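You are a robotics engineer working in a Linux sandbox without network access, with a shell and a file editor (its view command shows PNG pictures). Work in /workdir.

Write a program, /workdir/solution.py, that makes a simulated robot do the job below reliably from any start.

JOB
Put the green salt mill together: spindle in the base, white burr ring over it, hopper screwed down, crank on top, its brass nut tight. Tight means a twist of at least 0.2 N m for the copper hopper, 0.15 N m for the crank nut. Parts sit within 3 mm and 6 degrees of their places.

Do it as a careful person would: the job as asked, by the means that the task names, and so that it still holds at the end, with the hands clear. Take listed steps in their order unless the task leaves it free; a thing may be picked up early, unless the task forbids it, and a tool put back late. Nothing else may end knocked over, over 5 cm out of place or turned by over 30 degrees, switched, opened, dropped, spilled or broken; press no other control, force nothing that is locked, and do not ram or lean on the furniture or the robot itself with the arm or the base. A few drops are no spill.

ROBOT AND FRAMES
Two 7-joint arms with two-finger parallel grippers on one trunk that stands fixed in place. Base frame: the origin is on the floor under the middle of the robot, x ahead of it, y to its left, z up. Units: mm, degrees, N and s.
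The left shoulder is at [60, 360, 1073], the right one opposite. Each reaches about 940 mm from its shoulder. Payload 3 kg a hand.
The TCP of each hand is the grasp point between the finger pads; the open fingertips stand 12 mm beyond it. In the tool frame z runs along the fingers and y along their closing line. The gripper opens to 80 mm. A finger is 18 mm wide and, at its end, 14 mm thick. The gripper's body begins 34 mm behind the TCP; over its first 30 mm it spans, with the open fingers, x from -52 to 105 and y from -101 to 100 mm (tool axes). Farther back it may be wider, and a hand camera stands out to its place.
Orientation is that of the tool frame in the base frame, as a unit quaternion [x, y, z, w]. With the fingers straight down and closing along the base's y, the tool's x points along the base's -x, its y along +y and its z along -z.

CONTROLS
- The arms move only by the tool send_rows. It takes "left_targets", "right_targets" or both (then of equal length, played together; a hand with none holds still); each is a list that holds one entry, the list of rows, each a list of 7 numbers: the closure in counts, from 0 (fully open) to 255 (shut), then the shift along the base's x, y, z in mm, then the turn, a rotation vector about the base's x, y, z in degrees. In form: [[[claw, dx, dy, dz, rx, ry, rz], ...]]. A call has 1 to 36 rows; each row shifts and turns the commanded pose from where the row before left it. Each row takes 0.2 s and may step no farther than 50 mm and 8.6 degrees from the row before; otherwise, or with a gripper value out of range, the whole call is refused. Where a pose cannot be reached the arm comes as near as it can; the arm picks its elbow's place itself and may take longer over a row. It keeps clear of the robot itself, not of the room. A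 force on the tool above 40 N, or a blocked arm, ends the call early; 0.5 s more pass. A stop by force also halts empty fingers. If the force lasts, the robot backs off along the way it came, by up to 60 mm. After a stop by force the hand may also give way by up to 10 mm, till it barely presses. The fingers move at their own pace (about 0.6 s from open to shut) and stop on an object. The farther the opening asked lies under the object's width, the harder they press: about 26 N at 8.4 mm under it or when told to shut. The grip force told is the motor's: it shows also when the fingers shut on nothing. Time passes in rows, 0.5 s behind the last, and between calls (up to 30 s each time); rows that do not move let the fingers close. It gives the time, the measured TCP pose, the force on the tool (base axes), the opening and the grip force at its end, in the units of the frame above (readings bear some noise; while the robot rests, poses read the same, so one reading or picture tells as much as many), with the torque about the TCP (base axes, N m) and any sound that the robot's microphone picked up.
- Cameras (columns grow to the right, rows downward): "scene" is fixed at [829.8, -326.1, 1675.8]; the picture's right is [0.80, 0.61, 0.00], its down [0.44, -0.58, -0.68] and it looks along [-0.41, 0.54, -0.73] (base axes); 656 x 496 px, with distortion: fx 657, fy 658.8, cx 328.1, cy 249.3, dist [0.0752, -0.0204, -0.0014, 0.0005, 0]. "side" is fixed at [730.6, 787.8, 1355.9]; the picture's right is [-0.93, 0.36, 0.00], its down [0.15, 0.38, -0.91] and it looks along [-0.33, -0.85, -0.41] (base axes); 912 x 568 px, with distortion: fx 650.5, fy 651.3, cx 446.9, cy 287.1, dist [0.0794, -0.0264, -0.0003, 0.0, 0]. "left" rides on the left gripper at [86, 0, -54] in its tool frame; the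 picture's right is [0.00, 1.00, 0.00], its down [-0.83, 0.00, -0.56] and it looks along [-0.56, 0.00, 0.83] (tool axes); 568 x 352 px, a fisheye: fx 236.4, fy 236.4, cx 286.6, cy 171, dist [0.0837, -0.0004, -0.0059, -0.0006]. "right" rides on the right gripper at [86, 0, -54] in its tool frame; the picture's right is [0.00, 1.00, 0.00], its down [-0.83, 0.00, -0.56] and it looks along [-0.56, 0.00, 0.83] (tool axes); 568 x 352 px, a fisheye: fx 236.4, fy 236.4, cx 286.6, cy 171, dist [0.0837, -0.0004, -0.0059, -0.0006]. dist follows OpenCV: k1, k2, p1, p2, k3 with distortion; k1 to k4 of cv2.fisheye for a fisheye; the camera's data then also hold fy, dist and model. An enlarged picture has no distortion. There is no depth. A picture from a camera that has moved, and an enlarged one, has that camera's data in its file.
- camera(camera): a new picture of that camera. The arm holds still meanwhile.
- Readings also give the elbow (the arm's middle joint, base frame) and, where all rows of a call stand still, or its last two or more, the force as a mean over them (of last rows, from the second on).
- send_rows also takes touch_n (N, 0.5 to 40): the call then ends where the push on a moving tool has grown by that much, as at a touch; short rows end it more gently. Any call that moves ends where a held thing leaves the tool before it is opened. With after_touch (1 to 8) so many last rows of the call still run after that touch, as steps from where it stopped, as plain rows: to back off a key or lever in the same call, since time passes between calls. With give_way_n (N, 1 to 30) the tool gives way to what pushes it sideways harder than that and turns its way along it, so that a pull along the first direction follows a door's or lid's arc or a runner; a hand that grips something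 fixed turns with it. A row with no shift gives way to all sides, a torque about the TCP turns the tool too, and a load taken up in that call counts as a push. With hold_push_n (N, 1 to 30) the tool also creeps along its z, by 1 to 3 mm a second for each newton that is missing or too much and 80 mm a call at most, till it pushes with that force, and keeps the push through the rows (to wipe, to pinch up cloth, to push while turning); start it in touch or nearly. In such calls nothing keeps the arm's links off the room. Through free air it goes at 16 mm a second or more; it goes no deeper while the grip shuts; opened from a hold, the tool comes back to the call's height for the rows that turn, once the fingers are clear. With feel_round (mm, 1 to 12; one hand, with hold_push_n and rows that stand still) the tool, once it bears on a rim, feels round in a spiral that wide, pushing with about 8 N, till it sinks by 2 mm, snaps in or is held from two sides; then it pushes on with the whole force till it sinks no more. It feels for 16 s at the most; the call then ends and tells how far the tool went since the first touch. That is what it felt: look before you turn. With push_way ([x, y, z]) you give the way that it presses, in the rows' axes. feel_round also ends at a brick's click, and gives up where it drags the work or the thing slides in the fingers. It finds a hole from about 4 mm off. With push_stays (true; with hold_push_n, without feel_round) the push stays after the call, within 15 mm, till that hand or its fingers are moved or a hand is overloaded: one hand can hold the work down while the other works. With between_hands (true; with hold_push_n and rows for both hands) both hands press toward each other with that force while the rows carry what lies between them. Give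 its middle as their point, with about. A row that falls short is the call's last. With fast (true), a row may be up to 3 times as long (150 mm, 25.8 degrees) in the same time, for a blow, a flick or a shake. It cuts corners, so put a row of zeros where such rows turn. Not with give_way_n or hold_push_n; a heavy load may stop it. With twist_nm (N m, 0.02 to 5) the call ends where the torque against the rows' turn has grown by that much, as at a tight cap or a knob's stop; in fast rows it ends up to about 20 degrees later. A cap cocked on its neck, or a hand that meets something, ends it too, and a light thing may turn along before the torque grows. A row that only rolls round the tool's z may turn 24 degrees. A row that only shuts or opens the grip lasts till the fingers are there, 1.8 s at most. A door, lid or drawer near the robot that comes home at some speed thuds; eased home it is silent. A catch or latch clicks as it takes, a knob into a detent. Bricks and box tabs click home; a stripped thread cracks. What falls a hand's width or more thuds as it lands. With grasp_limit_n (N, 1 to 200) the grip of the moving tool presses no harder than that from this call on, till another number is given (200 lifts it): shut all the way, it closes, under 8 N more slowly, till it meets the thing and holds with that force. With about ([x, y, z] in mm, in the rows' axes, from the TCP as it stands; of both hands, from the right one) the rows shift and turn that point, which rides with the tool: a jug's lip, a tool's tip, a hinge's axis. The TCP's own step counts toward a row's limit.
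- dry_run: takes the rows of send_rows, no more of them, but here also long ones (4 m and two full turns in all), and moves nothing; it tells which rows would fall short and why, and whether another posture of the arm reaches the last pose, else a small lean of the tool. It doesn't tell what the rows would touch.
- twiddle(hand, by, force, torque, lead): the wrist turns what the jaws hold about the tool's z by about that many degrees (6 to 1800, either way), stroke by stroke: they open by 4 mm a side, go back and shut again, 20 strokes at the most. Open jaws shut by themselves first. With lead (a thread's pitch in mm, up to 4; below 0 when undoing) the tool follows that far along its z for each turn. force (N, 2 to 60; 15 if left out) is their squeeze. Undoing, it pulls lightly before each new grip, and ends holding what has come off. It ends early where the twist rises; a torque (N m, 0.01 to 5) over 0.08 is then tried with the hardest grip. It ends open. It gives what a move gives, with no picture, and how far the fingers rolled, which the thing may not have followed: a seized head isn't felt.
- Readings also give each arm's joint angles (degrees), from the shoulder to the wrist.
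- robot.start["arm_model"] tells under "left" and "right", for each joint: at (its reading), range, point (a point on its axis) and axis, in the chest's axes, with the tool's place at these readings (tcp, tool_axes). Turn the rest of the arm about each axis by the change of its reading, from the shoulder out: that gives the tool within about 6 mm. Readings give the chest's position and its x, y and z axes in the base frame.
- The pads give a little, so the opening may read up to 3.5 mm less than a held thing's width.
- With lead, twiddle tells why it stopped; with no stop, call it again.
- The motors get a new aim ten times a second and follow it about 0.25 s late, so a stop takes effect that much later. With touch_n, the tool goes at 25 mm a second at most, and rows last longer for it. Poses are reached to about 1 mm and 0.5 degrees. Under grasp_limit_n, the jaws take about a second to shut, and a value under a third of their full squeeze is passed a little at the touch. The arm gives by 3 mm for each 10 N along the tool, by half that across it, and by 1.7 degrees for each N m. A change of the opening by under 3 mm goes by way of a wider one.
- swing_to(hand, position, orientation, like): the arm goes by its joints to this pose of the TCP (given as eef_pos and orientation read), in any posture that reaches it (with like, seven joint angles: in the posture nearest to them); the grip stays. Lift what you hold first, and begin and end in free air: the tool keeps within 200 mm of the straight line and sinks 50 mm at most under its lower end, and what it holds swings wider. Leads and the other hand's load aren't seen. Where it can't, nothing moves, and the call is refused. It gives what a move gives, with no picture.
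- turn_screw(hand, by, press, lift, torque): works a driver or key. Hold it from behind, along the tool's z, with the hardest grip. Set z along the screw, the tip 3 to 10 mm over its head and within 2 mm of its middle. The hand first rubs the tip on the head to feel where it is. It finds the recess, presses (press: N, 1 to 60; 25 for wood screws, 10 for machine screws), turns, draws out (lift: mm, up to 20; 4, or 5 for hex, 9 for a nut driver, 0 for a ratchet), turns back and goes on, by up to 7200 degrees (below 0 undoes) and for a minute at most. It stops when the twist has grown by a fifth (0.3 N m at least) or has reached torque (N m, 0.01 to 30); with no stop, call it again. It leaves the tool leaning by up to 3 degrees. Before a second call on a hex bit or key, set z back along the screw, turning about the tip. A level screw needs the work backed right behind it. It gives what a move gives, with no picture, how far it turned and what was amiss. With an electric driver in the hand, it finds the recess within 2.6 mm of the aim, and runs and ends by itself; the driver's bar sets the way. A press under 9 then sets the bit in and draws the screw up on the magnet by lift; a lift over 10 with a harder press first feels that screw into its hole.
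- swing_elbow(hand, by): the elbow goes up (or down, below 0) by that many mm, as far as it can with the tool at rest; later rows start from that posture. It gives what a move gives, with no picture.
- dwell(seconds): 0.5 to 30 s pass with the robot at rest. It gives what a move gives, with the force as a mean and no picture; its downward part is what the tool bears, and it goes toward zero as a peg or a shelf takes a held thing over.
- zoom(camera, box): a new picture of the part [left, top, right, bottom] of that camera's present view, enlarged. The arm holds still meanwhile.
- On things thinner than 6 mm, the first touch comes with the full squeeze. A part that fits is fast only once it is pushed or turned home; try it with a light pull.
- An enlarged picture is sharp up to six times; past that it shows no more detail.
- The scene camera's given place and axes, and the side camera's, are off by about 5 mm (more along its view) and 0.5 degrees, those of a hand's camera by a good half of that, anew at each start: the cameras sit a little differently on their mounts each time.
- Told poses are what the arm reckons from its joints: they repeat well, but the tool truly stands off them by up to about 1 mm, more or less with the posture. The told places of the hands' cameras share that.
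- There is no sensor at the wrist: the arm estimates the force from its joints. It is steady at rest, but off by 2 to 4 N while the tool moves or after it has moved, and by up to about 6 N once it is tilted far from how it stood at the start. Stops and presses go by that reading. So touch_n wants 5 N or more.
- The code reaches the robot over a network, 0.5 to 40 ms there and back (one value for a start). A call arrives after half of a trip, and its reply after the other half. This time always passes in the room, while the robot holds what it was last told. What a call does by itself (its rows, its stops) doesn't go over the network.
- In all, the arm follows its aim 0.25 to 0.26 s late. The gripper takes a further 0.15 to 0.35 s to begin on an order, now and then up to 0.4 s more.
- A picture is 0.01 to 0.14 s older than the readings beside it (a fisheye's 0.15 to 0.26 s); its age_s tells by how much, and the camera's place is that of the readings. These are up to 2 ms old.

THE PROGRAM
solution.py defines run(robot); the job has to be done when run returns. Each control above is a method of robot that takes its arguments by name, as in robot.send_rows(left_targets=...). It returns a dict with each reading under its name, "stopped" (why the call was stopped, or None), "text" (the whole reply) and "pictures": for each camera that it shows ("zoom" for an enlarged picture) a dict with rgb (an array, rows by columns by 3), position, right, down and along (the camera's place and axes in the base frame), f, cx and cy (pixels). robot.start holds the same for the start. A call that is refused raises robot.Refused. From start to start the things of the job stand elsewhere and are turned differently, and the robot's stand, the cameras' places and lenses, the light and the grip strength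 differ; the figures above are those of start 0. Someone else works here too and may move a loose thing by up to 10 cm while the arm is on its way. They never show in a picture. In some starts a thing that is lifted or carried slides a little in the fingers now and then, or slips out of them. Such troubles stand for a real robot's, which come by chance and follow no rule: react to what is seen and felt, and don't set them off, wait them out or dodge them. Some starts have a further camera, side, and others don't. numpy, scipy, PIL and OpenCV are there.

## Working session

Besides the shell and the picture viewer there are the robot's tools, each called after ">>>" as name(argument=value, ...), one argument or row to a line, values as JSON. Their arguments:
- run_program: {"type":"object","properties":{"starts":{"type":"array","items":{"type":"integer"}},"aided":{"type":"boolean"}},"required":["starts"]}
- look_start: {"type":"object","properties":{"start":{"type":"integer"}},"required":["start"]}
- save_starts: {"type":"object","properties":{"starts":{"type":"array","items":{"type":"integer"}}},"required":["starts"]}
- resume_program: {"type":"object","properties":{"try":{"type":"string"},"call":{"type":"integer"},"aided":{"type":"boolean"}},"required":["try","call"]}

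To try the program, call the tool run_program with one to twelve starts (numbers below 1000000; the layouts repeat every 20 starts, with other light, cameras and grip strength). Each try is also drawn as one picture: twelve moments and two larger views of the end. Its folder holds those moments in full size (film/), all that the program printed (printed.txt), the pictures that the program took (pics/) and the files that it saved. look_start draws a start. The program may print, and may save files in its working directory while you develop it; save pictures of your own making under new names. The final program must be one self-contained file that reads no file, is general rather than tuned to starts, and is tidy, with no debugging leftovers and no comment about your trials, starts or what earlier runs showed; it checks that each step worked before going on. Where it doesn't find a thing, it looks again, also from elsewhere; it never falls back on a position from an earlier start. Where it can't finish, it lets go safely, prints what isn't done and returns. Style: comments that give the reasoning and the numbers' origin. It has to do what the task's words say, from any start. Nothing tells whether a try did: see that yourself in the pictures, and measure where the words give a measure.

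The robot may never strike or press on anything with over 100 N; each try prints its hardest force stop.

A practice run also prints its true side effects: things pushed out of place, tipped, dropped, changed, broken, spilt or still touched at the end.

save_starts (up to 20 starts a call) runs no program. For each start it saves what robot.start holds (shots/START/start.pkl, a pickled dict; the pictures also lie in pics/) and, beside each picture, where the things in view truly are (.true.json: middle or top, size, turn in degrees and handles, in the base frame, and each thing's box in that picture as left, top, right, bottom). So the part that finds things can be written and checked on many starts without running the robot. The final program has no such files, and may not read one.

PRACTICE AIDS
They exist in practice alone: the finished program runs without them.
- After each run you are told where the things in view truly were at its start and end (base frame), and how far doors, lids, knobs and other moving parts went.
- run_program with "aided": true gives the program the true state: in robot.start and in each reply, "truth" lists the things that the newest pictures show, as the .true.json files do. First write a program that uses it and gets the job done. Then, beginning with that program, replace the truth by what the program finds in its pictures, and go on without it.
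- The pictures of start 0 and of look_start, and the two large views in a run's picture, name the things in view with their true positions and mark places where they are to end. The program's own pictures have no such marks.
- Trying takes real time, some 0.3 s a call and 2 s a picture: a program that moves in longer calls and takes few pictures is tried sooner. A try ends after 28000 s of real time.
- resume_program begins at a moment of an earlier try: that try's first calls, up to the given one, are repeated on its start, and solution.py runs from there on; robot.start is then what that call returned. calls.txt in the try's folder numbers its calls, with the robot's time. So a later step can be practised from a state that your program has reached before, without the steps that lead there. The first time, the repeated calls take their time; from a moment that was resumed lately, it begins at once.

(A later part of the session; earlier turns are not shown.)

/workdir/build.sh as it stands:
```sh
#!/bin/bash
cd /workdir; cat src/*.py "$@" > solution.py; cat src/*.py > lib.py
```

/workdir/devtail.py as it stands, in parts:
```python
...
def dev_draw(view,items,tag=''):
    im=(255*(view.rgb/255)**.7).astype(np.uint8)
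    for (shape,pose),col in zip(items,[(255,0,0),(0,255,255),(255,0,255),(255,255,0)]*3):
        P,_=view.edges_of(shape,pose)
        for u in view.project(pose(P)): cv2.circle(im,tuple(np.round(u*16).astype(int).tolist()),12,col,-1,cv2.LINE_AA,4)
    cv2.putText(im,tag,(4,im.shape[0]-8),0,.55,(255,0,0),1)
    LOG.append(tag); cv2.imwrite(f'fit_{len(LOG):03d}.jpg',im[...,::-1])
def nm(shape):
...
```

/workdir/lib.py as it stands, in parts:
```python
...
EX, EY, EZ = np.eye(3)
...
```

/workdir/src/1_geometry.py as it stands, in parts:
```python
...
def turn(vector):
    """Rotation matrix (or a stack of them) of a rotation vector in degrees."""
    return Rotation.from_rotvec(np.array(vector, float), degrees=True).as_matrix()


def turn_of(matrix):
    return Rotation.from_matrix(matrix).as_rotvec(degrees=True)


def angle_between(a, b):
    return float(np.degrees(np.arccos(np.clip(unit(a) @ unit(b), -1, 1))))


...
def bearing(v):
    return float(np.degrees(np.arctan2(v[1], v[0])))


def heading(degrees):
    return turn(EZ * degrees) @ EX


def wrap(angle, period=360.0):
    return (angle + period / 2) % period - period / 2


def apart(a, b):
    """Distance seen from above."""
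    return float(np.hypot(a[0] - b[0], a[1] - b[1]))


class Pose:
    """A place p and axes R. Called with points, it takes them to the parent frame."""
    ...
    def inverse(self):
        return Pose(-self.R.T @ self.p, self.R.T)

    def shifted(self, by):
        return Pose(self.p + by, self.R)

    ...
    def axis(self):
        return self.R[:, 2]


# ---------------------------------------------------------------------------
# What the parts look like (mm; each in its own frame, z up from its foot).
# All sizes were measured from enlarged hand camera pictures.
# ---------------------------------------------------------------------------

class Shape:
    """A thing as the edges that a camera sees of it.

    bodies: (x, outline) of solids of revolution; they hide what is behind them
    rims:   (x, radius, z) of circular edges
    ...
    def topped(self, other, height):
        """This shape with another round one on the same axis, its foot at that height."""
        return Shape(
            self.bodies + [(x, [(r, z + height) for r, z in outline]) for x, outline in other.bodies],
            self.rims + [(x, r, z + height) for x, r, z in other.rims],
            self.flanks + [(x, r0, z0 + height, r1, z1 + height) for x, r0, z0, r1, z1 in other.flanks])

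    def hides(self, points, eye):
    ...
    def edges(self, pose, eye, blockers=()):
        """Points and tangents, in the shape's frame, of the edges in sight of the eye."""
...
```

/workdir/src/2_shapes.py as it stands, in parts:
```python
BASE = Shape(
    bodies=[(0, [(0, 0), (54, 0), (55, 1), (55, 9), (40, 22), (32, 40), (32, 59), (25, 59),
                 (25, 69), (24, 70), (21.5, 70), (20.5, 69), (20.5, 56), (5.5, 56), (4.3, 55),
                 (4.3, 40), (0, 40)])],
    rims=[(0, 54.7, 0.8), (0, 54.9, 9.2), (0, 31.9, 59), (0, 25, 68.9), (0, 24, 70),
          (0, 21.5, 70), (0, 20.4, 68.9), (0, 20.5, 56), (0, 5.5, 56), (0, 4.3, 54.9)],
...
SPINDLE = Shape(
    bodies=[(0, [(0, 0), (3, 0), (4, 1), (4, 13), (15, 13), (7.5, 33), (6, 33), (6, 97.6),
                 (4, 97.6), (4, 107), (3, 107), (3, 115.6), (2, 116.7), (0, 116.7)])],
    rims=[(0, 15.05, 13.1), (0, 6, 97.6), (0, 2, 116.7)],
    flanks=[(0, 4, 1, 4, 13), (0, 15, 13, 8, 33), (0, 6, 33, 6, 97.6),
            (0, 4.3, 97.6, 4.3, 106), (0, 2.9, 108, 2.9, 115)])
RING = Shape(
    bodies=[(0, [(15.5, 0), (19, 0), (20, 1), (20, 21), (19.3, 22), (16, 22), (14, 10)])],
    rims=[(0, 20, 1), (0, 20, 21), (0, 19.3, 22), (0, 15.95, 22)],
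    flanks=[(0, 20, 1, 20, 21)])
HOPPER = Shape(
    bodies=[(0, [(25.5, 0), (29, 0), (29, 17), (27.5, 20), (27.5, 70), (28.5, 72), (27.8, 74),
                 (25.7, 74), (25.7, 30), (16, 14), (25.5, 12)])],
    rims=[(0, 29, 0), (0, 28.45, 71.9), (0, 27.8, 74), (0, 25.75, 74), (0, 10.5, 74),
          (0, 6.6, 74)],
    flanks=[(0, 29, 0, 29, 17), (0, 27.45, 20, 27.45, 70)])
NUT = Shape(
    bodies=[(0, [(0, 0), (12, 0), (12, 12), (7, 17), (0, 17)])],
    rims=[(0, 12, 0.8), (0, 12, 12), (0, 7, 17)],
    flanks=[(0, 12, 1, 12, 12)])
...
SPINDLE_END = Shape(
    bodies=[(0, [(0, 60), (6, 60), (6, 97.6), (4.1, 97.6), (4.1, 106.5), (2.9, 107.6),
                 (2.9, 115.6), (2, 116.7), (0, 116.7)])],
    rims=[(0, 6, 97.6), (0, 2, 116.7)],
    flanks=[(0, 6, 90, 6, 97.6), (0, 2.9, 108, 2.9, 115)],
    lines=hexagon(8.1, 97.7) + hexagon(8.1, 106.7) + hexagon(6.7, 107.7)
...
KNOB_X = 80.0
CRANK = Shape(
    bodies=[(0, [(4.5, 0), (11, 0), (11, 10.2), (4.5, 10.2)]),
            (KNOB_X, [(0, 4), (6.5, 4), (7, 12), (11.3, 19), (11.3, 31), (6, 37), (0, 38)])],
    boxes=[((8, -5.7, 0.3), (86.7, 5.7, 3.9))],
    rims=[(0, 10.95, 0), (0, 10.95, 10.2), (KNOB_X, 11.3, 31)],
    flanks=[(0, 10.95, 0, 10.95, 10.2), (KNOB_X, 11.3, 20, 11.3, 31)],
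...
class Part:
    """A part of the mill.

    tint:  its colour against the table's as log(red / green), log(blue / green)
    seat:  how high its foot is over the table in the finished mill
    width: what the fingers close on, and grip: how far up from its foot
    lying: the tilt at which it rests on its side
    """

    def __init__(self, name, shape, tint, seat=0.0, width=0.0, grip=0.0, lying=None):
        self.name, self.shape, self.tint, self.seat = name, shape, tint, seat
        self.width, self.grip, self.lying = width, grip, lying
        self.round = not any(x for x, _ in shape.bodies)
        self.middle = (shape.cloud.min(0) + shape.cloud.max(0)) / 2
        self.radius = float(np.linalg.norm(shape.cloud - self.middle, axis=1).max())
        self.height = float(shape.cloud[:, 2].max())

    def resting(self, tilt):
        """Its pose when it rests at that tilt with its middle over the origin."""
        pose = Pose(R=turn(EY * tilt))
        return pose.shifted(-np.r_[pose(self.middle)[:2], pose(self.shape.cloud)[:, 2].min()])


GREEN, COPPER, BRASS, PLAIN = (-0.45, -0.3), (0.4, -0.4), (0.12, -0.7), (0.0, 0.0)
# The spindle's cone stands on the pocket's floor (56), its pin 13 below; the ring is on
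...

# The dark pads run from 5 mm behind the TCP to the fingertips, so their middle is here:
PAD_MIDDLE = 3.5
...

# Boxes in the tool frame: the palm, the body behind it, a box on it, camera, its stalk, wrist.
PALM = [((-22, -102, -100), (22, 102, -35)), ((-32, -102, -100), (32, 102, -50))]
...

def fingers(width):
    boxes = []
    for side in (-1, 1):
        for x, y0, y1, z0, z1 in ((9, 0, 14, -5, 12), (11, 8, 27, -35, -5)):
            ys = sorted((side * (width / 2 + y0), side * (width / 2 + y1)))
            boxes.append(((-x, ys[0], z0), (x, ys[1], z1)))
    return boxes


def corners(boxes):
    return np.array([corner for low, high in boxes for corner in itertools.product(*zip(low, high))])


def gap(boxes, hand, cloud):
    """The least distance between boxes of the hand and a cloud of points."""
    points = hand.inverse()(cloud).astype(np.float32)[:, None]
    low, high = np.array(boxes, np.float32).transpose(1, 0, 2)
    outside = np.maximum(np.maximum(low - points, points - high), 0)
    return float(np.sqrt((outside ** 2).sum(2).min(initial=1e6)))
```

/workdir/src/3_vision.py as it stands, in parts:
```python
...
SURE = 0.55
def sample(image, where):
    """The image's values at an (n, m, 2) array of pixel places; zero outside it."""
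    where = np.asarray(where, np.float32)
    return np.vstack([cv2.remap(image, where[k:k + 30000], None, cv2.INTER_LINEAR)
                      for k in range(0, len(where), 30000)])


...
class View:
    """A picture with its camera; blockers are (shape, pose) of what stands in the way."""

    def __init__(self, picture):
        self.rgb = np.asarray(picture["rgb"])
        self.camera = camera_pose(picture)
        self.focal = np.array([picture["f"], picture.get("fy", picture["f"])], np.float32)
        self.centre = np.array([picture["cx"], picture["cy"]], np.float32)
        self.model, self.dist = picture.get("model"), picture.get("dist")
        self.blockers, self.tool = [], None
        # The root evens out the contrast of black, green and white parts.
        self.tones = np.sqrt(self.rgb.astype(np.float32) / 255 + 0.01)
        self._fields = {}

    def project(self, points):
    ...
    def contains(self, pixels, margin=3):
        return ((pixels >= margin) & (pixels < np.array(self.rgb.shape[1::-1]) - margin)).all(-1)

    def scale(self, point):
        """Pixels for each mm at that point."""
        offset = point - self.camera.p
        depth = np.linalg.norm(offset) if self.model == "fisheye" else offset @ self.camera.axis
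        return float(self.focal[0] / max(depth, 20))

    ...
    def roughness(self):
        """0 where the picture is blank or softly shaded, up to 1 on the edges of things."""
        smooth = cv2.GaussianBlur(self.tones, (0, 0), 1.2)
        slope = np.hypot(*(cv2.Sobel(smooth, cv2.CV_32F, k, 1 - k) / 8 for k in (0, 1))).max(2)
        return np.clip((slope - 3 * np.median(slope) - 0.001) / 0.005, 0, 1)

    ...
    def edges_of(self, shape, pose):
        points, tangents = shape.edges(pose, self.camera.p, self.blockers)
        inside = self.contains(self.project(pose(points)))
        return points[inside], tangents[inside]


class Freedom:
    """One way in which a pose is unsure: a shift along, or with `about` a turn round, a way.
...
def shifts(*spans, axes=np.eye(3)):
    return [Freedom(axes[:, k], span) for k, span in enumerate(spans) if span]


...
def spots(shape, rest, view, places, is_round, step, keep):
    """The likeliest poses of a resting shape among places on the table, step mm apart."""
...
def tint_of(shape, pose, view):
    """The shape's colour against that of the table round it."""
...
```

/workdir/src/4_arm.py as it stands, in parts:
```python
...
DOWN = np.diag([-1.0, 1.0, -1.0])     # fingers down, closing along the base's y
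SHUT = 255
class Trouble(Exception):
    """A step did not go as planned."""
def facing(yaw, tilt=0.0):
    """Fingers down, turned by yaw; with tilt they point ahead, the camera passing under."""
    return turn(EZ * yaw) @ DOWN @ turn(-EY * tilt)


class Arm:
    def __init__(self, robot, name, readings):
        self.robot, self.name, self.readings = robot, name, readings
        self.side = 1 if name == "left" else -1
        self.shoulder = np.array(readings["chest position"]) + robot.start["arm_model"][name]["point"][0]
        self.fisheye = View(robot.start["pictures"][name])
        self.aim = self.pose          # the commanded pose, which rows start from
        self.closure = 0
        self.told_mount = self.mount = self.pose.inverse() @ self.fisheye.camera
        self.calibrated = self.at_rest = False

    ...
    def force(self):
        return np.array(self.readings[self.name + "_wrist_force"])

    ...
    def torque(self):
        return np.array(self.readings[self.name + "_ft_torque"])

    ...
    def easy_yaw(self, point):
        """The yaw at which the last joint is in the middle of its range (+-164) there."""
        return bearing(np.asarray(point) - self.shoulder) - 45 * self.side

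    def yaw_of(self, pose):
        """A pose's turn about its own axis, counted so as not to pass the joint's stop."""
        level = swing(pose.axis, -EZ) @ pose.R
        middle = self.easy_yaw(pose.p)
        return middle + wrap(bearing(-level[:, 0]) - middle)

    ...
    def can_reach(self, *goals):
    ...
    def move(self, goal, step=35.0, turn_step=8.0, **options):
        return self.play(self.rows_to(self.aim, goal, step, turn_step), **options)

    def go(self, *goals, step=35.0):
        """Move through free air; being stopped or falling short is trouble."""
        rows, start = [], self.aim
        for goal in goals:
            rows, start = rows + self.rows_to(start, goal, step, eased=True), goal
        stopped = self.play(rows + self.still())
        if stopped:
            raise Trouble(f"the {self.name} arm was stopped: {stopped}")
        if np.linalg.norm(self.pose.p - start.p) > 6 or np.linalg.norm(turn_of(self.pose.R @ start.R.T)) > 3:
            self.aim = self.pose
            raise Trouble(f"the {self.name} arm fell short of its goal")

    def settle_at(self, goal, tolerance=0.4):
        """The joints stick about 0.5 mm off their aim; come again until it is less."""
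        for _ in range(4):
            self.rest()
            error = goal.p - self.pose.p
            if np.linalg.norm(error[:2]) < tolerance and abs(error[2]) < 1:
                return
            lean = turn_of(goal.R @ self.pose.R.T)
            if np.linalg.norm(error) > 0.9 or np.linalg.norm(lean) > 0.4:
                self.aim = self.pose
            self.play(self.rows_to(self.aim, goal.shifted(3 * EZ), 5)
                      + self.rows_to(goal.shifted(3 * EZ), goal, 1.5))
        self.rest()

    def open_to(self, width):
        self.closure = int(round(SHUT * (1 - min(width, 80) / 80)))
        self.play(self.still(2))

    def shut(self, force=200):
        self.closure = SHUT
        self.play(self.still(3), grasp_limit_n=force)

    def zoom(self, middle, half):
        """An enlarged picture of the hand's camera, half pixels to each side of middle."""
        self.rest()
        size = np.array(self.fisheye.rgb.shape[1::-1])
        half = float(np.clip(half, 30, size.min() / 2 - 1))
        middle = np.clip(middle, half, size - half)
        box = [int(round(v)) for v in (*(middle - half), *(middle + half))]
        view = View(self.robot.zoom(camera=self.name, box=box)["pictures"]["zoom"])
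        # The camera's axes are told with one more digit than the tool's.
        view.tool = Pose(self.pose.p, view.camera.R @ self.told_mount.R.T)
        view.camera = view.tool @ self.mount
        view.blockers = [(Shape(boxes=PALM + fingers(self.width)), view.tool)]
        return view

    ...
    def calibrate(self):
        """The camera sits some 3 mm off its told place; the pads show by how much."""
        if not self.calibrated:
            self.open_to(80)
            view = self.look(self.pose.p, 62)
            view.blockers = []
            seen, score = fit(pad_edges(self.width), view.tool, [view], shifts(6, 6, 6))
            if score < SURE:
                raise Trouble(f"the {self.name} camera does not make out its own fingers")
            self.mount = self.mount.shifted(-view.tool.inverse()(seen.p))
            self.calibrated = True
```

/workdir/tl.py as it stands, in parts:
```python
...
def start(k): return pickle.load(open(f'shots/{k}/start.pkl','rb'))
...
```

View /workdir/v/a.png

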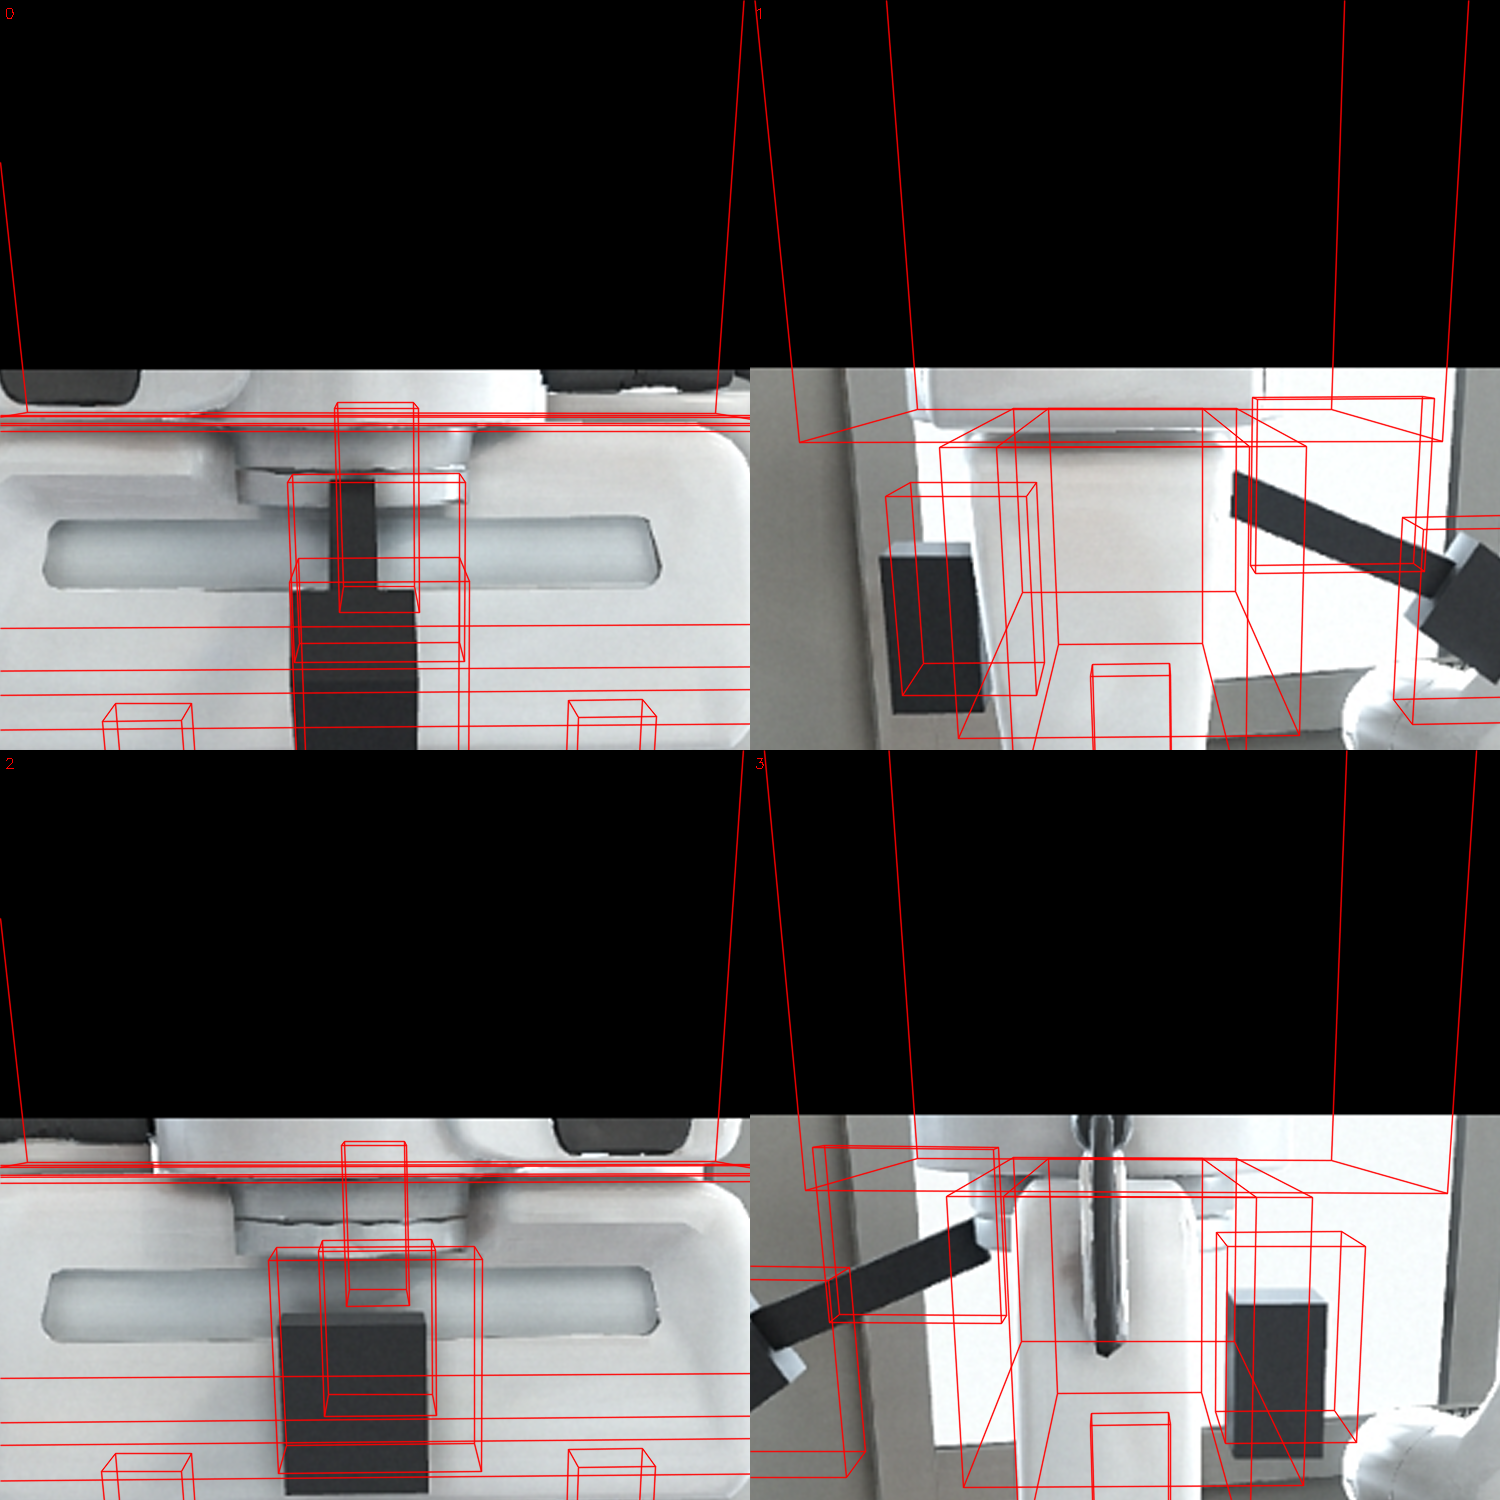

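```bash
cd /workdir && for r in 017 018 019 020 021 022 023; do echo "== $r"; grep -v "^  \[" runs/${r}_start0/printed.txt | grep -v "^start keys" | cut -c1-170 | head -34; done | head -150
```

```text
== 017
fork idle 0.257 [ 0.   -0.09  0.04]
shut 0.265 [ 0.03 -0.02  0.01]
roll 3 0.091 [0.09 0.11 0.3 ] 22.8
roll 6 0.063 [0.03 0.13 0.36] 22.8
roll 9 0.033 [-0.04 -0.04  0.32] 22.8
roll 12 0.056 [0.13 0.04 0.4 ] 22.8
roll 15 0.116 [-0.02  0.    0.3 ] 22.8
roll 18 0.094 [0.17 0.06 0.37] 22.8
roll 21 0.073 [0.06 0.16 0.45] 22.8
roll 24 0.052 [0.01 0.11 0.32] 22.8
  truth rolled [('base', [527.0, 155.0, 953.0], -100.0, 0), ('spindle', [527.0, 155.0, 1019.0], -52.0, 1), ('crank', [518.0, 115.0, 1077.0], -104.0, 1), ('hopper', [527.0
unroll 3 0.264 [-0.09  0.08  0.11]
unroll 6 0.434 [-0.02  0.06 -0.03]
unroll 9 0.468 [0.02 0.04 0.06]
unroll 12 0.396 [0.03 0.01 0.16]
unroll 15 0.363 [0.03 0.09 0.19]
unroll 18 0.398 [0.06 0.1  0.14]
unroll 21 0.392 [-0.04  0.06  0.04]
unroll 24 0.371 [ 0.28  0.08 -0.05]
unroll 27 0.364 [ 0.28  0.22 -0.08]
unroll 30 0.388 [ 0.11  0.29 -0.02]
unroll 33 0.35 [ 0.2  -0.02  0.08]
unroll 36 0.344 [0.14 0.07 0.11]
  truth unrolled [('base', [527.0, 155.0, 953.0], -100.0, 0), ('spindle', [527.0, 155.0, 1019.0], -48.0, 0), ('crank', [520.0, 115.0, 1077.0], -101.0, 0), ('hopper', [527
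open 0.235 [0.16 0.1  0.22]
0.36
  truth twiddle [('base', [527.0, 155.0, 953.0], -100.0, 0), ('spindle', [527.0, 155.0, 1019.0], -51.0, 0), ('crank', [518.0, 115.0, 1077.0], -103.0, 0), ('hopper', [527.
0.291
  truth twiddle [('base', [527.0, 155.0, 953.0], -100.0, 0), ('spindle', [527.0, 155.0, 1019.0], -51.0, 0), ('crank', [518.0, 115.0, 1077.0], -103.0, 0), ('hopper', [527.
0.294
  truth twiddle [('base', [527.0, 155.0, 953.0], -100.0, 0), ('spindle', [527.0, 155.0, 1019.0], -51.0, 0), ('crank', [518.0, 115.0, 1077.0], -103.0, 0), ('hopper', [527.
0.2
  truth twiddle [('base', [527.0, 155.0, 953.0], -100.0, 0), ('spindle', [527.0, 155.0, 1019.0], -51.0, 0), ('crank', [518.0, 115.0, 1077.0], -103.0, 0), ('hopper', [527.
== 018
fork idle 0.309 0.311 [-0.09  0.17  0.13] (-83.0, -50.0, -103.0)
shut 0.267 [-0.11  0.18  0.12]
roll 15 0.045 [ 0.   -0.05  0.35] 22.8 (-97.0, -51.0, -103.0)
roll 30 0.038 [0.   0.06 0.31] 22.8 (-111.0, -51.0, -103.0)
roll 45 0.059 [0.17 0.18 0.35] 23.0 (-123.0, -51.0, -103.0)
roll 60 0.111 [0.18 0.11 0.37] 23.2 (-124.0, -52.0, -104.0)
roll 75 0.013 [0.02 0.23 0.35] 22.8 (-126.0, -52.0, -104.0)
roll 90 0.068 [ 0.14 -0.17  0.39] 23.2 (-134.0, -52.0, -104.0)
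roll 105 0.253 [0.13 0.19 0.  ] 23.0 (-133.0, -51.0, -103.0)
roll 120 0.007 [0.09 0.13 0.46] 23.2 (-135.0, -52.0, -104.0)
roll 135 0.136 [-0.07  0.19  0.23] 23.0 (-135.0, -52.0, -103.0)
roll 150 0.009 [0.13 0.03 0.21] 23.0 (-136.0, -52.0, -104.0)
roll 165 0.157 [0.07 0.21 0.14] 23.0 (-136.0, -52.0, -103.0)
roll 180 0.058 [0.29 0.33 0.3 ] 23.0 (-138.0, -53.0, -104.0)
roll 195 0.191 [0.02 0.24 0.23] 23.0 (-136.0, -51.0, -103.0)
roll 210 0.024 [0.18 0.04 0.28] 23.0 (-139.0, -53.0, -104.0)
open 0.271 0.277 [0.16 0.05 0.16] (-137.0, -51.0, -102.0)
unroll 15 0.478 [0.1  0.17 0.01] (-131.0, -48.0, -99.0)
unroll 30 0.575 [-0.05  0.42 -0.12] (-122.0, -48.0, -99.0)
unroll 45 0.371 [ 0.15  0.1  -0.01] (-123.0, -49.0, -100.0)
unroll 60 0.552 [0.11 0.   0.01] (-122.0, -48.0, -99.0)
unroll 75 0.384 [-0.07  0.27  0.01] (-123.0, -49.0, -101.0)
unroll 90 0.504 [ 0.16  0.23 -0.08] (-122.0, -48.0, -99.0)
unroll 105 0.332 [-0.12  0.01  0.09] (-123.0, -49.0, -101.0)
unroll 120 0.419 [-0.15  0.2   0.07] (-116.0, -48.0, -100.0)
unroll 135 0.437 [-0.19  0.26  0.2 ] (-100.0, -49.0, -100.0)
unroll 150 0.4 [0.13 0.07 0.29] (-86.0, -48.0, -100.0)
unroll 165 0.378 [0.09 0.01 0.26] (-71.0, -48.0, -100.0)
unroll 180 0.329 [-0.13 -0.16 -0.04] (-56.0, -48.0, -100.0)
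unroll 195 0.335 [0.25 0.1  0.37] (-41.0, -49.0, -101.0)
unroll 210 0.324 [0.02 0.06 0.08] (-26.0, -48.0, -100.0)
open 0.293 [-0.08  0.04  0.1 ]
== 019
Traceback (most recent call last):
  File "solution.py", line 655, in run
    print('idle',tq(),tr())
                      ~~^^
  File "solution.py", line 652, in tr
    r=robot.camera(camera='side'); T={t['name'].split()[-1]:t['yaw'] for t in r['truth']}; return T.get('hopper'),T.get('base'),wrap(T.get('hopper')-T.get('base'))
                                                            ~^^^^^^^
KeyError: 'yaw'
== 020
idle 0.2 (11.0, -92.0, 103.0)
shut 0.19 55.0
roll 10 0.1 [-1.8 -0.4 -0.2] (1.0, -92.0, 93.0)
roll 20 0.2 [-2.2  0.6  1.1] (-9.0, -92.0, 83.0)
roll 30 0.16 [-2.6  1.8  1.7] (-19.0, -92.0, 73.0)
roll 40 0.16 [-0.3 -0.2 -0.4] (-29.0, -92.0, 63.0)
roll 50 0.08 [-3.  -1.   1.5] (-39.0, -92.0, 53.0)
roll 60 0.14 [-3.   0.8  1.4] (-49.0, -92.0, 43.0)
roll 70 0.28 [-1.9  0.1 -0.1] (-59.0, -92.0, 33.0)
roll 80 0.79 [-1.2  2.1 -0.1] (-67.0, -97.0, 30.0)
roll 90 0.46 [-4.3 -1.2  0.2] (-75.0, -105.0, 30.0)
roll 100 0.6 [-1.1 -0.9 -0.6] (-83.0, -113.0, 30.0)
roll 110 0.4 [-1.4 -0.6 -0.7] (-89.0, -118.0, 29.0)
roll 120 0.5 [-2.9 -2.4  0. ] (-92.0, -122.0, 30.0)
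roll 130 0.46 [ 1.7 -0.2  0.5] (-96.0, -126.0, 30.0)
open 0.24 (-96.0, -126.0, 30.0)
unroll 10 0.2 (-86.0, -126.0, 40.0)
unroll 20 0.06 (-76.0, -126.0, 50.0)
unroll 30 0.13 (-66.0, -126.0, 60.0)
unroll 40 0.05 (-56.0, -126.0, 70.0)
unroll 50 0.16 (-46.0, -126.0, 80.0)
unroll 60 0.17 (-36.0, -126.0, 90.0)
unroll 70 0.02 (-26.0, -126.0, 100.0)
unroll 80 0.11 (-16.0, -126.0, 110.0)
open 0.16 (-16.0, -126.0, 110.0)
before [1.37, 0.54, 0.29]
lifted [-1.46, -0.58, -20.52] [ 527.7  154.5 1066.2] [('salt mill base', [527.0, 155.0, 972.0])]
== 021
idle (0.18, 0.02) (-96.0, -126.0, 30.0)
idle (0.2, 0.01)
shut (0.15, 0.02) 55.0
unroll 0.6 -127.5 (-0.14, 0.02) 
unroll 1.2 -126.2 (0.11, 0.03) 
unroll 1.7999999999999998 -125.7 (0.15, 0.05) 
unroll 2.4 -124.9 (0.18, 0.02) (-93.0, -126.0, 33.0)
unroll 3.0 -124.5 (0.1, 0.03) 
unroll 3.6 -123.9 (0.13, 0.03) 
unroll 4.199999999999999 -123.3 (0.08, 0.03) 
unroll 4.8 -122.6 (0.14, 0.01) (-91.0, -126.0, 35.0)
unroll 5.3999999999999995 -122.1 (0.02, 0.04) 
unroll 5.999999999999999 -121.6 (0.11, 0.02) 
unroll 6.6 -120.7 (0.04, 0.04) 
unroll 7.199999999999999 -120.2 (0.11, 0.05) (-88.0, -126.0, 38.0)
unroll 7.799999999999999 -119.6 (0.18, 0.03) 
unroll 8.4 -119.1 (0.11, 0.02) 
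unroll 9.0 -118.5 (0.18, 0.02) 
unroll 9.6 -118.0 (0.17, 0.02) (-86.0, -126.0, 40.0)
open (0.07, 0.0) (-86.0, -126.0, 40.0)
== 022
idle 0.12
shut 0.1 55.8
0.41 (-101.0, -131.0, 30.0)
idle 0.08 (-101.0, -131.0, 30.0)
idle 0.25
shut 0.24 55.8
unroll 0.3 -82.3 0.12 
unroll 0.6 -81.9 0.16 
unroll 0.8999999999999999 -81.5 0.13 
unroll 1.2 -81.4 0.2 (-100.0, -130.0, 30.0)
unroll 1.5 -81.2 0.01 
unroll 1.8 -80.9 0.15 
unroll 2.0999999999999996 -80.8 -0.03 
unroll 2.4 -80.3 -0.13 (-99.0, -129.0, 30.0)
unroll 2.6999999999999997 -80.2 -0.08 
unroll 2.9999999999999996 -80.1 -0.12 
open 0.17 (-98.0, -129.0, 31.0)
== 023
[-3.3, -47.8, -15.2, 135.0, -11.2, 91.8, -14.0] [0.0, -48.5, -17.2, 135.0, -12.8, 92.2, -12.1]
{'stopped': None, 'text': 'left hand would fall short: row 3, 4, 5, 6 (row 3: joint 2, 4 at its end (1 is at the shoulder); short by 105.0 mm and 20.0 degrees; another po
```

```bash
cd /workdir && python3 - <<'EOF'
import re
p='src/2_shapes.py'; s=open(p).read()
s=s.replace('''    tint:  its colour against the table's as log(red / green), log(blue / green)
    seat:  how high its foot is over the table in the finished mill
    width: what the fingers close on, and grip: how far up from its foot
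    lying: the tilt at which it rests on its side
    """

    def __init__(self, name, shape, tint, seat=0.0, width=0.0, grip=0.0, lying=None):
        self.name, self.shape, self.tint, self.seat = name, shape, tint, seat
        self.width, self.grip, self.lying = width, grip, lying
''','''    tint:  its colour against the table's as log(red / green), log(blue / green)
    width: what the fingers close on
    grips: how far up from its foot the middle of the pads may be, the best first
    entry: the height of its foot over the table just before it meets the mill
    lands: that height once it bears on the mill, and seat: in the finished mill
    lying: the tilt at which it rests on its side
    """

    def __init__(self, name, shape, tint, width=0, grips=(), entry=0, lands=0, seat=0, lying=None):
        self.name, self.shape, self.tint, self.lying = name, shape, tint, lying
        self.width, self.grips = width, grips
        self.entry, self.lands, self.seat = entry, lands, seat
''')
a=s.index('GREEN, COPPER'); b=s.index('# The dark pads')
s=s[:a]+'''GREEN, COPPER, BRASS, PLAIN = (-0.37, -0.29), (0.44, -0.39), (0.17, -0.45), (0.02, -0.03)
# The spindle's cone stands on the pocket's floor (56), its pin 13 below; the ring is on that
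# floor too; the hopper on the shoulder; the crank on the shaft's end; the nut on the crank.
# Hopper and nut land on their threads, 3.2 turns of 2 mm and 5.5 turns of 1 mm above their seats.
spindle = Part("spindle", SPINDLE, PLAIN, 12, (86, 76, 66, 56), 63, 43, 43, lying=96.1)
ring = Part("burr ring", RING, PLAIN, 40, (15, 20), 118, 56, 56, lying=90)
hopper = Part("hopper", HOPPER, COPPER, 55, (61,), 100, 66, 59.5, lying=90.4)
crank = Part("crank", CRANK, PLAIN, 22, (8,), 164, 140.6, 140.6)
nut = Part("nut", NUT, BRASS, 24, (8,), 165, 156.3, 150.8, lying=90)
PARTS = (spindle, ring, hopper, crank, nut)

'''+s[b:]
a=s.index('# Boxes in the tool frame'); b=s.index('def fingers')
s=s[:a]+'''# Boxes in the tool frame: the palm; then a box on its side, the camera, its stalk, the wrist.
PALM = [((-21, -102, -100), (21, 102, -35)), ((-28, -102, -100), (28, 102, -52))]
BODY = PALM + [((-53, -18, -84), (-21, 18, -43)), ((68, -16, -76), (106, 16, -34)),
               ((28, -8, -100), (70, 8, -62)), ((-45, -32, -300), (45, 32, -98)),
               ((-32, -70, -300), (32, 95, -98))]


'''+s[b:]
s=s.replace('''def gap(boxes, hand, cloud):
    """The least distance between boxes of the hand and a cloud of points."""
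    points = hand.inverse()(cloud).astype(np.float32)[:, None]
    low, high = np.array(boxes, np.float32).transpose(1, 0, 2)
    outside = np.maximum(np.maximum(low - points, points - high), 0)
    return float(np.sqrt((outside ** 2).sum(2).min(initial=1e6)))
''','''def gap(boxes, hands, cloud):
    """The least distance (up to 25 mm) from a cloud of points to the boxes of a hand's poses."""
    low, high = np.array(boxes, np.float32).transpose(1, 0, 2)
    points = np.vstack([hand.inverse()(cloud) for hand in hands]).astype(np.float32)
    points = points[((points > low.min(0) - 25) & (points < high.max(0) + 25)).all(1), None]
    outside = np.maximum(np.maximum(low - points, points - high), 0)
    return float(np.sqrt((outside ** 2).sum(2).min(initial=25 ** 2)))
''')
open(p,'w').write(s)

p='src/3_vision.py'; s=open(p).read()
s=s.replace('''    """A picture with its camera; blockers are (shape, pose) of what stands in the way."""''','''    """A picture with its camera. In the way, as (shape, pose): its own hand; all blockers."""''')
s=s.replace("self.blockers, self.tool = [], None","self.hand, self.blockers, self.tool = [], [], None")
open(p,'w').write(s)

p='src/4_arm.py'; s=open(p).read()
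s=s.replace('''        self.closure = 0
''','''        self.closure = 0
        self.part = self.held = None  # what it holds, and that part's pose in the tool frame
''')
s=s.replace('''        view.blockers = [(Shape(boxes=PALM + fingers(self.width)), view.tool)]
''','''        view.hand = [(Shape(boxes=PALM + fingers(self.width)), view.tool)]
''')
s=s.replace('''            view.blockers = []
''','')
s=s.replace("shifts(6, 6, 6))","shifts(9, 9, 9))")
s=s.replace('''    def settle_at(self''','''    def feel_to(self, goal, force=10, step=5.0):
        """Move slowly; a touch ends the move. Returns how far short of the goal it is."""
        self.move(goal, step, turn_step=3, touch_n=force)
        return float(np.linalg.norm(self.pose.p - goal.p))

    def creep(self, goal):
        if self.feel_to(goal) > 3:
            raise Trouble(f"the {self.name} hand met something on its way")

    def settle_at(self''')
s=s.replace('''    def zoom(self''','''    def grips(self, part):
        """Whether the fingers are shut on something as wide as the part (they read a bit less)."""
        return self.closure == SHUT and -4 < self.width - part.width < 2

    def zoom(self''')
open(p,'w').write(s)
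EOF
cat > src/5_table.py <<'EOF'
# ---------------------------------------------------------------------------
# Keeping track of what stands where
# ---------------------------------------------------------------------------

# From afar the thin spindle matches as little as this; such a find is checked enlarged.
LIKELY = 0.4


def table_grid(view, middle, radius, step):
    """Places step mm apart round the middle, at its height, that the view shows."""
    ticks = np.arange(-radius, radius, step)
    places = middle + np.array(np.meshgrid(ticks, ticks, [0])).reshape(3, -1).T
    ahead = (places - view.camera.p) @ view.camera.axis > 50
    return places[ahead & view.contains(view.project(places))]


class Table:
    """The things as last seen. The mill is the base with what has been fixed to it for good."""

    def __init__(self):
        self.mill = Part("mill", BASE, GREEN)
        self.middle = None      # where the mill was last seen, at the height of the table
        self.places = {}        # poses of the mill and of the loose parts
        self.riders = {}        # poses, in the mill's frame, of the parts that are on it

    @property
    def level(self):
        return self.middle[2]

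    def note(self, part, pose):
        self.places[part] = pose
        if part is self.mill:
            self.middle = pose.p

    def things(self, but=None):
        riders = self.riders if self.mill in self.places else {}
        found = {**self.places, **{part: Pose(self.middle) @ pose for part, pose in riders.items()}}
        return [(part.shape, pose) for part, pose in found.items() if part is not but]

    def cloud(self, but=None):
        return np.vstack([np.zeros((0, 3))] + [pose(shape.cloud) for shape, pose in self.things(but)])

    def fit(self, part, guess, view, freedoms, step, shape=None):
        view.blockers = view.hand + self.things(but=part)
        return fit(shape or part.shape, guess, [view], freedoms, step)

    def locate(self, part, guess, view, span, rise=0):
        """Fit a thing that rests on the table, up to span mm from the guess."""
        guess = guess.shifted(EZ * (self.level - guess(part.shape.cloud)[:, 2].min()))
        freedoms = shifts(span, span, rise)
        if not part.round or abs(guess.axis[2]) < 0.9:
            freedoms.insert(0, Freedom(EZ, 1.5 * span, guess(part.middle)))
        step = np.clip(3.5 / view.scale(guess.p), max(1, span / 8), 3)
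        return self.fit(part, guess, view, freedoms, step)

    def in_sight(self, part, view):
        pose = self.places[part]
        view.blockers = view.hand + self.things(but=part)
        return len(view.edges_of(part.shape, pose)[0]) > 0.6 * len(part.shape.edges(pose, view.camera.p)[0])

    def review(self, view):
        """Check off all that the view should show, and forget what is no longer there."""
        for part in [part for part in self.places if self.in_sight(part, view)]:
            pose, score = self.locate(part, self.places.pop(part), view, 6)
            if score > (LIKELY if part is spindle else SURE):
                self.note(part, pose)

    def candidates(self, part, views, tilt):
        """Poses, the best first, at which the views may show the part resting at that tilt."""
        rest, found = part.resting(tilt), []
        is_round = part.round and tilt % 180 == 0
        step = min(part.radius / 5, 4 if is_round else 5)
        for view in views:
            # Only places that have edges near them and belong to no known thing are tried.
            places = table_grid(view, self.middle, 450, step)
            busy = cv2.GaussianBlur(view.roughness(), (0, 0), 8 * view.scale(self.middle))
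            places = places[sample(busy, view.project(places + rest(part.middle))[None])[0] > 0.04]
            for shape, pose in self.things():
                if len(places):
                    places = places[~shape.hides(pose.inverse()(places + 4 * EZ), pose.inverse()(view.camera.p))]
            for guess in spots(part.shape, rest, view, places, is_round, step, 6) if len(places) else ():
                pose, score = self.locate(part, guess, view, step)
                if score > LIKELY and has_tint(part, pose, view):
                    found.append((score, pose))
        return sorted(found, key=lambda candidate: -candidate[0])

    def spot_base(self, view):
        """Find the base on a table of unknown height; its size tells how far off it is."""
        best = SURE, None
        for level in range(720, 1100, 40):
            places = table_grid(view, np.array([550.0, 0, level]), 550, 8)
            for guess in spots(BASE, Pose(), view, places, True, 8, 2) if len(places) else ():
                if has_tint(self.mill, guess, view):
                    along = Freedom(guess.p - view.camera.p, 30)
                    pose, score = fit(BASE, guess, [view], [along] + shifts(5, 5), 3)
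                    best = max(best, (score, pose), key=lambda candidate: candidate[0])
        if best[1]:
            self.note(self.mill, best[1])

    def clutter(self, view, hand, opening):
        """How much the view shows under the fingers that is no part, such as a plate's rim."""
        spread = np.array(list(itertools.product(np.linspace(-11, 11, 5), (-1, 1),
                                                 np.linspace(0, 18, 5) + opening / 2)))
        tips = hand(np.c_[spread[:, 0], spread[:, 1] * spread[:, 2], np.full(len(spread), 12)])
        if tips[:, 2].min() > self.level + 30:
            return 0.0
        rough = view.roughness()
        for shape, pose in self.things():
            hull = cv2.convexHull(view.project(pose(shape.cloud)).astype(np.int32))
            cv2.fillPoly(rough, [hull], 0)
            cv2.polylines(rough, [hull], True, 0, 9)
        tips[:, 2] = self.level
        return float(sample(rough, view.project([tips + z * EZ for z in (0, 7, 14, 21)])).mean())


def has_tint(part, pose, view):
    """Against the table a part's colour stays within 0.12 of its tint in any light."""
    return part.tint is None or np.abs(tint_of(part.shape, pose, view) - part.tint).max() < 0.17


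EOF
cat > src/6_job.py <<'EOF'
# ---------------------------------------------------------------------------
# The job
# ---------------------------------------------------------------------------

ATTEMPTS = 7
HOVER = 230         # TCP over the table when the hand is empty; the finished mill is 179 tall
# Where the hand looks from: x, y from the mill and the hand's yaw.
LOOKOUTS = ((-150, 0, 0), (0, 130, 0), (0, -130, 0), (-200, 200, 0), (-200, -200, 0),
            (60, 0, 0), (0, 200, -90), (0, -200, 90))


class Job:
    def __init__(self, robot):
        self.robot = robot
        readings = dict(robot.start)
        self.arms = [Arm(robot, name, readings) for name in ("left", "right")]
        self.table = Table()
        self.active = None      # the arm that is out over the table
        self.done = []

    # ----- getting about -----

    def other(self, arm):
        return self.arms[arm is self.arms[0]]

    def stretch(self, arm, *points):
        return max(apart(arm.shoulder, point) for point in points)

    def safe_height(self, arm, *poses):
        """The TCP's height at which the hand and its load pass over all parts."""
        points = corners(BODY + fingers(80))
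        if arm.part:
            points = np.vstack([points, arm.held(arm.part.shape.cloud)])
        hang = max(-(points @ pose.R[2]).min() for pose in poses)
        # While a tilted hand turns, the ends of its palm dip.
        dip = 100 * np.sin(np.radians(max(angle_between(pose.axis, -EZ) for pose in poses)))
        height = self.table.cloud()[:, 2].max(initial=self.table.level + hopper.height) + 22
        height += max(hang, dip)
        return height if arm.part else max(height, self.table.level + HOVER)

    def rise(self, arm, height=None):
        """Straight up; an empty hand first draws back from what is between its fingers."""
        height = height or self.safe_height(arm, arm.aim)
        if arm.aim.p[2] < height - 2:
            if not arm.part and arm.aim.axis[2] > -0.99:
                arm.go(arm.aim.shifted(-50 * arm.aim.axis), step=12)
            arm.go(raised(arm.aim, height), step=18)

    def park(self, arm):
        goal = Pose((330, 500 * arm.side, self.table.level + 310), DOWN)
        if np.linalg.norm(arm.aim.p - goal.p) > 20:
            self.rise(arm)
            arm.go(goal)

    def take_turn(self, arm):
        if arm is not self.active:
            self.park(self.other(arm))
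            self.active = arm

    def travel(self, arm, goal):
        """Up, across and gently down to the goal."""
        if apart(arm.aim.p, goal.p) > 10 or turn_between(arm.aim, goal) > 8:
            height = self.safe_height(arm, arm.aim, goal)
            self.rise(arm, height)
            arm.go(raised(goal, height), step=20 if arm.part else 35)
        if np.linalg.norm(arm.aim.p - goal.p) > 0.01:
            arm.creep(goal)

    # ----- finding things -----

    def look(self, arm, point, radius):
        view = arm.look(point, radius)
        if arm.part:
            view.hand.append((arm.part.shape, view.tool @ arm.held))
        return view

    def missing(self):
        at_hand = [*self.table.places, *self.table.riders, *self.done, *(arm.part for arm in self.arms)]
        return [part for part in (self.table.mill, hopper, crank, ring, spindle, nut)
                if part not in at_hand]

    def find_base(self):
        """The table's height is unknown so far, so the arms look from as high as they start."""
        views = [View(picture) for picture in self.robot.start["pictures"].values()]
        for view in sorted(views, key=lambda view: view.model != "fisheye"):
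            if self.table.middle is None:
                self.table.spot_base(view)
        for arm, x in itertools.product(self.arms, (550, 700, 400)):
            if self.table.middle is None:
                arm.go(Pose((x, 190 * arm.side, 1280), DOWN))
                arm.rest()
                for camera in (arm.name, "scene"):
                    self.table.spot_base(View(self.robot.camera(camera=camera)["pictures"][camera]))
        if self.table.middle is None:
            raise Trouble("the base is nowhere to be seen")
        for arm in self.arms:
            arm.calibrate()
        arm = self.go_to_lookout(*LOOKOUTS[0])
        guess = self.table.places.pop(self.table.mill)
        view = self.look(arm, guess(EZ * 30), 90)
        along = Freedom(guess.p - view.camera.p, 35)
        pose, score = self.table.fit(self.table.mill, guess, view, [along] + shifts(22, 22), 2.5)
        if score > SURE:
            self.table.note(self.table.mill, pose)

    def go_to_lookout(self, x, y, yaw):
        goal = Pose(self.table.middle + (x, y, 340), facing(yaw))
        for arm in sorted(self.arms, key=lambda arm: (not arm.part, self.stretch(arm, goal.p))):
            if self.stretch(arm, goal.p) < 800:
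                self.take_turn(arm)
                if arm.can_reach(goal):
                    self.travel(arm, goal)
                    return arm
        return None

    def search(self, arm, views):
        """Look in the views for all that is missing: standing first, then on its side."""
        for lying in (False, True):
            for part in self.missing():
                if lying and not part.lying:
                    continue
                for score, pose in self.table.candidates(part, views, part.lying if lying else 0)[:3]:
                    if score < 0.75:
                        view = self.look(arm, pose(part.middle), part.radius + 15)
                        pose, score = self.table.locate(part, pose, view, 5)
                    if score > SURE:
                        self.table.note(part, pose)
                        break

    def survey(self, needed):
        """Go from lookout to lookout until nothing is missing."""
        for lookout in LOOKOUTS:
            arm = self.missing() and self.go_to_lookout(*lookout)
            if arm:
                views = [arm.zoom(arm.fisheye.centre + (shift, -10), 100) for shift in (-80, 80)]
                self.search(arm, views)
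        for part in (self.table.mill, needed):
            if part in self.missing():
                raise Trouble(f"the {part.name} is nowhere to be seen")

    def look_round(self, arm, point):
        """Bring all within 170 mm up to date: someone may have moved things meanwhile."""
        view = self.look(arm, point, 170)
        self.table.review(view)
        self.search(arm, [view])
        return view

    # ----- picking up -----

    def grasps(self, part, pose):
        """Poses of the hand round the part, each with a cost for being unusual."""
        if abs(pose.axis[2]) < 0.5:
            ways = [(bearing(pose.axis) + back, 0) for back in (0, 180)]
        elif part is crank:
            # With its arm away from the camera, the camera sees the mill past it.
            ways = [(bearing(pose.R[:, 0]) + off, cost) for off, cost in
                    ((0, 0), (20, 3), (-20, 3), (180, 5), (160, 7), (200, 7))]
        else:
            ways = [(yaw, 0) for yaw in range(0, 360, 15)]
        tips = corners(fingers(part.width))
        for (yaw, cost), tilt, (rank, grip) in itertools.product(
                ways, (0, -15, 15, -30, 30), enumerate(part.grips)):
            hand = Pose(pose(EZ * grip), facing(yaw, tilt)) @ Pose(-EZ * PAD_MIDDLE)
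            floor = pose(part.shape.cloud)[:, 2].min()
            lift = max(0, floor + 1.6 - hand(tips)[:, 2].min())
            yield hand.shifted(EZ * lift), cost + abs(tilt) / 4 + 1.5 * rank

    def plan_grasp(self, part, view=None):
        """The arm and its pose with the most room round the hand that can also reach the mill."""
        pose, others = self.table.places[part], self.table.cloud(but=part)
        own, plans = pose(part.shape.cloud), []
        for hand, cost in self.grasps(part, pose):
            way_in = [hand.shifted(-back * hand.axis) for back in range(0, 200, 25)]
            room = min(gap(BODY + fingers(opening_for(part)), way_in, others),
                       2 * gap(BODY, [hand], own),
                       hand(corners(BODY))[:, 2].min() - self.table.level - 18)
            if room > 2.5:
                cost += 90 / room + (60 * self.table.clutter(view, hand, opening_for(part)) if view else 0)
                for arm in self.arms:
                    roll = abs(arm.yaw_of(hand) - arm.easy_yaw(hand.p))
                    stretch = self.stretch(arm, hand.p, self.table.middle)
                    effort = (roll / 110) ** 3 + max(0, stretch - 550) / 40 + (arm is not self.active)
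                    if view:
                        effort += min(turn_between(arm.aim, hand) / 30, 1.5)
                    if roll < 150 and stretch < 860:
                        plans.append((cost + effort, arm, hand))
        for _, arm, hand in sorted(plans, key=lambda plan: plan[0])[:40]:
            self.take_turn(arm)
            if (arm.can_reach(raised(hand, self.table.level + HOVER), hand)
                    and self.plan_placing(arm, part, hand.inverse() @ pose)):
                return arm, hand
        raise Trouble(f"no hand gets at the {part.name}")

    def hover_over(self, part):
        """Come above the part, as often as it takes for the plan to suit what is seen there."""
        for _ in range(4):
            self.survey(part)
            arm, hand = self.plan_grasp(part)
            arm.open_to(80)
            self.travel(arm, Pose((*hand.p[:2], self.table.level + HOVER), facing(arm.yaw_of(hand))))
            view = self.look_round(arm, self.table.places[part](part.middle))
            if part in self.table.places and self.table.mill in self.table.places:
                if apart(self.table.places[part](EZ * part.grips[0]), arm.aim.p) < 40:
                    return self.plan_grasp(part, view)
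        raise Trouble(f"the {part.name} is never where it was seen")

    def pick(self, part):
        arm, hand = self.hover_over(part)
        pose = self.table.places[part]
        held = hand.inverse() @ pose
        # The last look is from just above it, where the camera is most exact.
        back = (pose(part.shape.cloud)[:, 2].max() + 35 - hand.p[2]) / -hand.axis[2]
        self.travel(arm, raised(hand.shifted(-170 * hand.axis), 0) if hand.axis[2] > -0.99
                    else hand.shifted(-back * hand.axis))
        arm.creep(hand.shifted(-back * hand.axis))
        view = self.look(arm, pose(part.middle), part.radius + 8)
        seen, score = self.table.locate(part, self.table.places.pop(part), view, 6, rise=2.5)
        if score < SURE:
            raise Trouble(f"the {part.name} is no longer there")
        hand = seen @ held.inverse()
        arm.open_to(opening_for(part))
        arm.settle_at(hand.shifted(-(back - 15) * hand.axis))
        short = arm.feel_to(hand, force=7, step=4)
        if short > 4:
            raise Trouble(f"the fingers met something beside the {part.name}")
        arm.shut()
        if not arm.grips(part):
            raise Trouble(f"the fingers did not get hold of the {part.name}")
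        arm.part, arm.held = part, arm.pose.inverse() @ seen
        self.taken_from = seen
        arm.go(arm.aim.shifted(EZ * 4), arm.aim.shifted(EZ * 4 - 60 * hand.axis), step=12)
        return arm

    # ----- putting on the mill -----

    def plan_placing(self, arm, part, held):
        """How the part is best turned on the mill, given its pose in the hand."""
        others, plans = self.table.cloud(but=part), []
        for yaw in range(0, 360, 15):
            pose = Pose(self.table.middle + EZ * part.lands, turn(EZ * yaw))
            hand = self.lowest(part, held, pose @ held.inverse())
            room = min(gap(BODY, [hand.shifted(EZ * up) for up in (0, 30, 60)], others),
                       hand(corners(BODY))[:, 2].min() - self.table.level - 18)
            roll = abs(arm.yaw_of(hand) - arm.easy_yaw(hand.p))
            cost = 60 / max(room, 0.1) + (roll / 70) ** 2
            if part is crank and nut in self.table.places:
                # The knob must not stand over the hand's way to the nut.
                cost += max(0, 220 - apart(pose(EX * KNOB_X), self.table.places[nut].p)) / 10
            if room > 2 and roll < (120 if part is crank else 150):
                plans.append((cost, pose, hand))
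        for _, pose, hand in sorted(plans, key=lambda plan: plan[0])[:8]:
            if arm.can_reach(self.lookout_for(part, held, pose), hand):
                return pose
        return None

    def lowest(self, part, held, hand):
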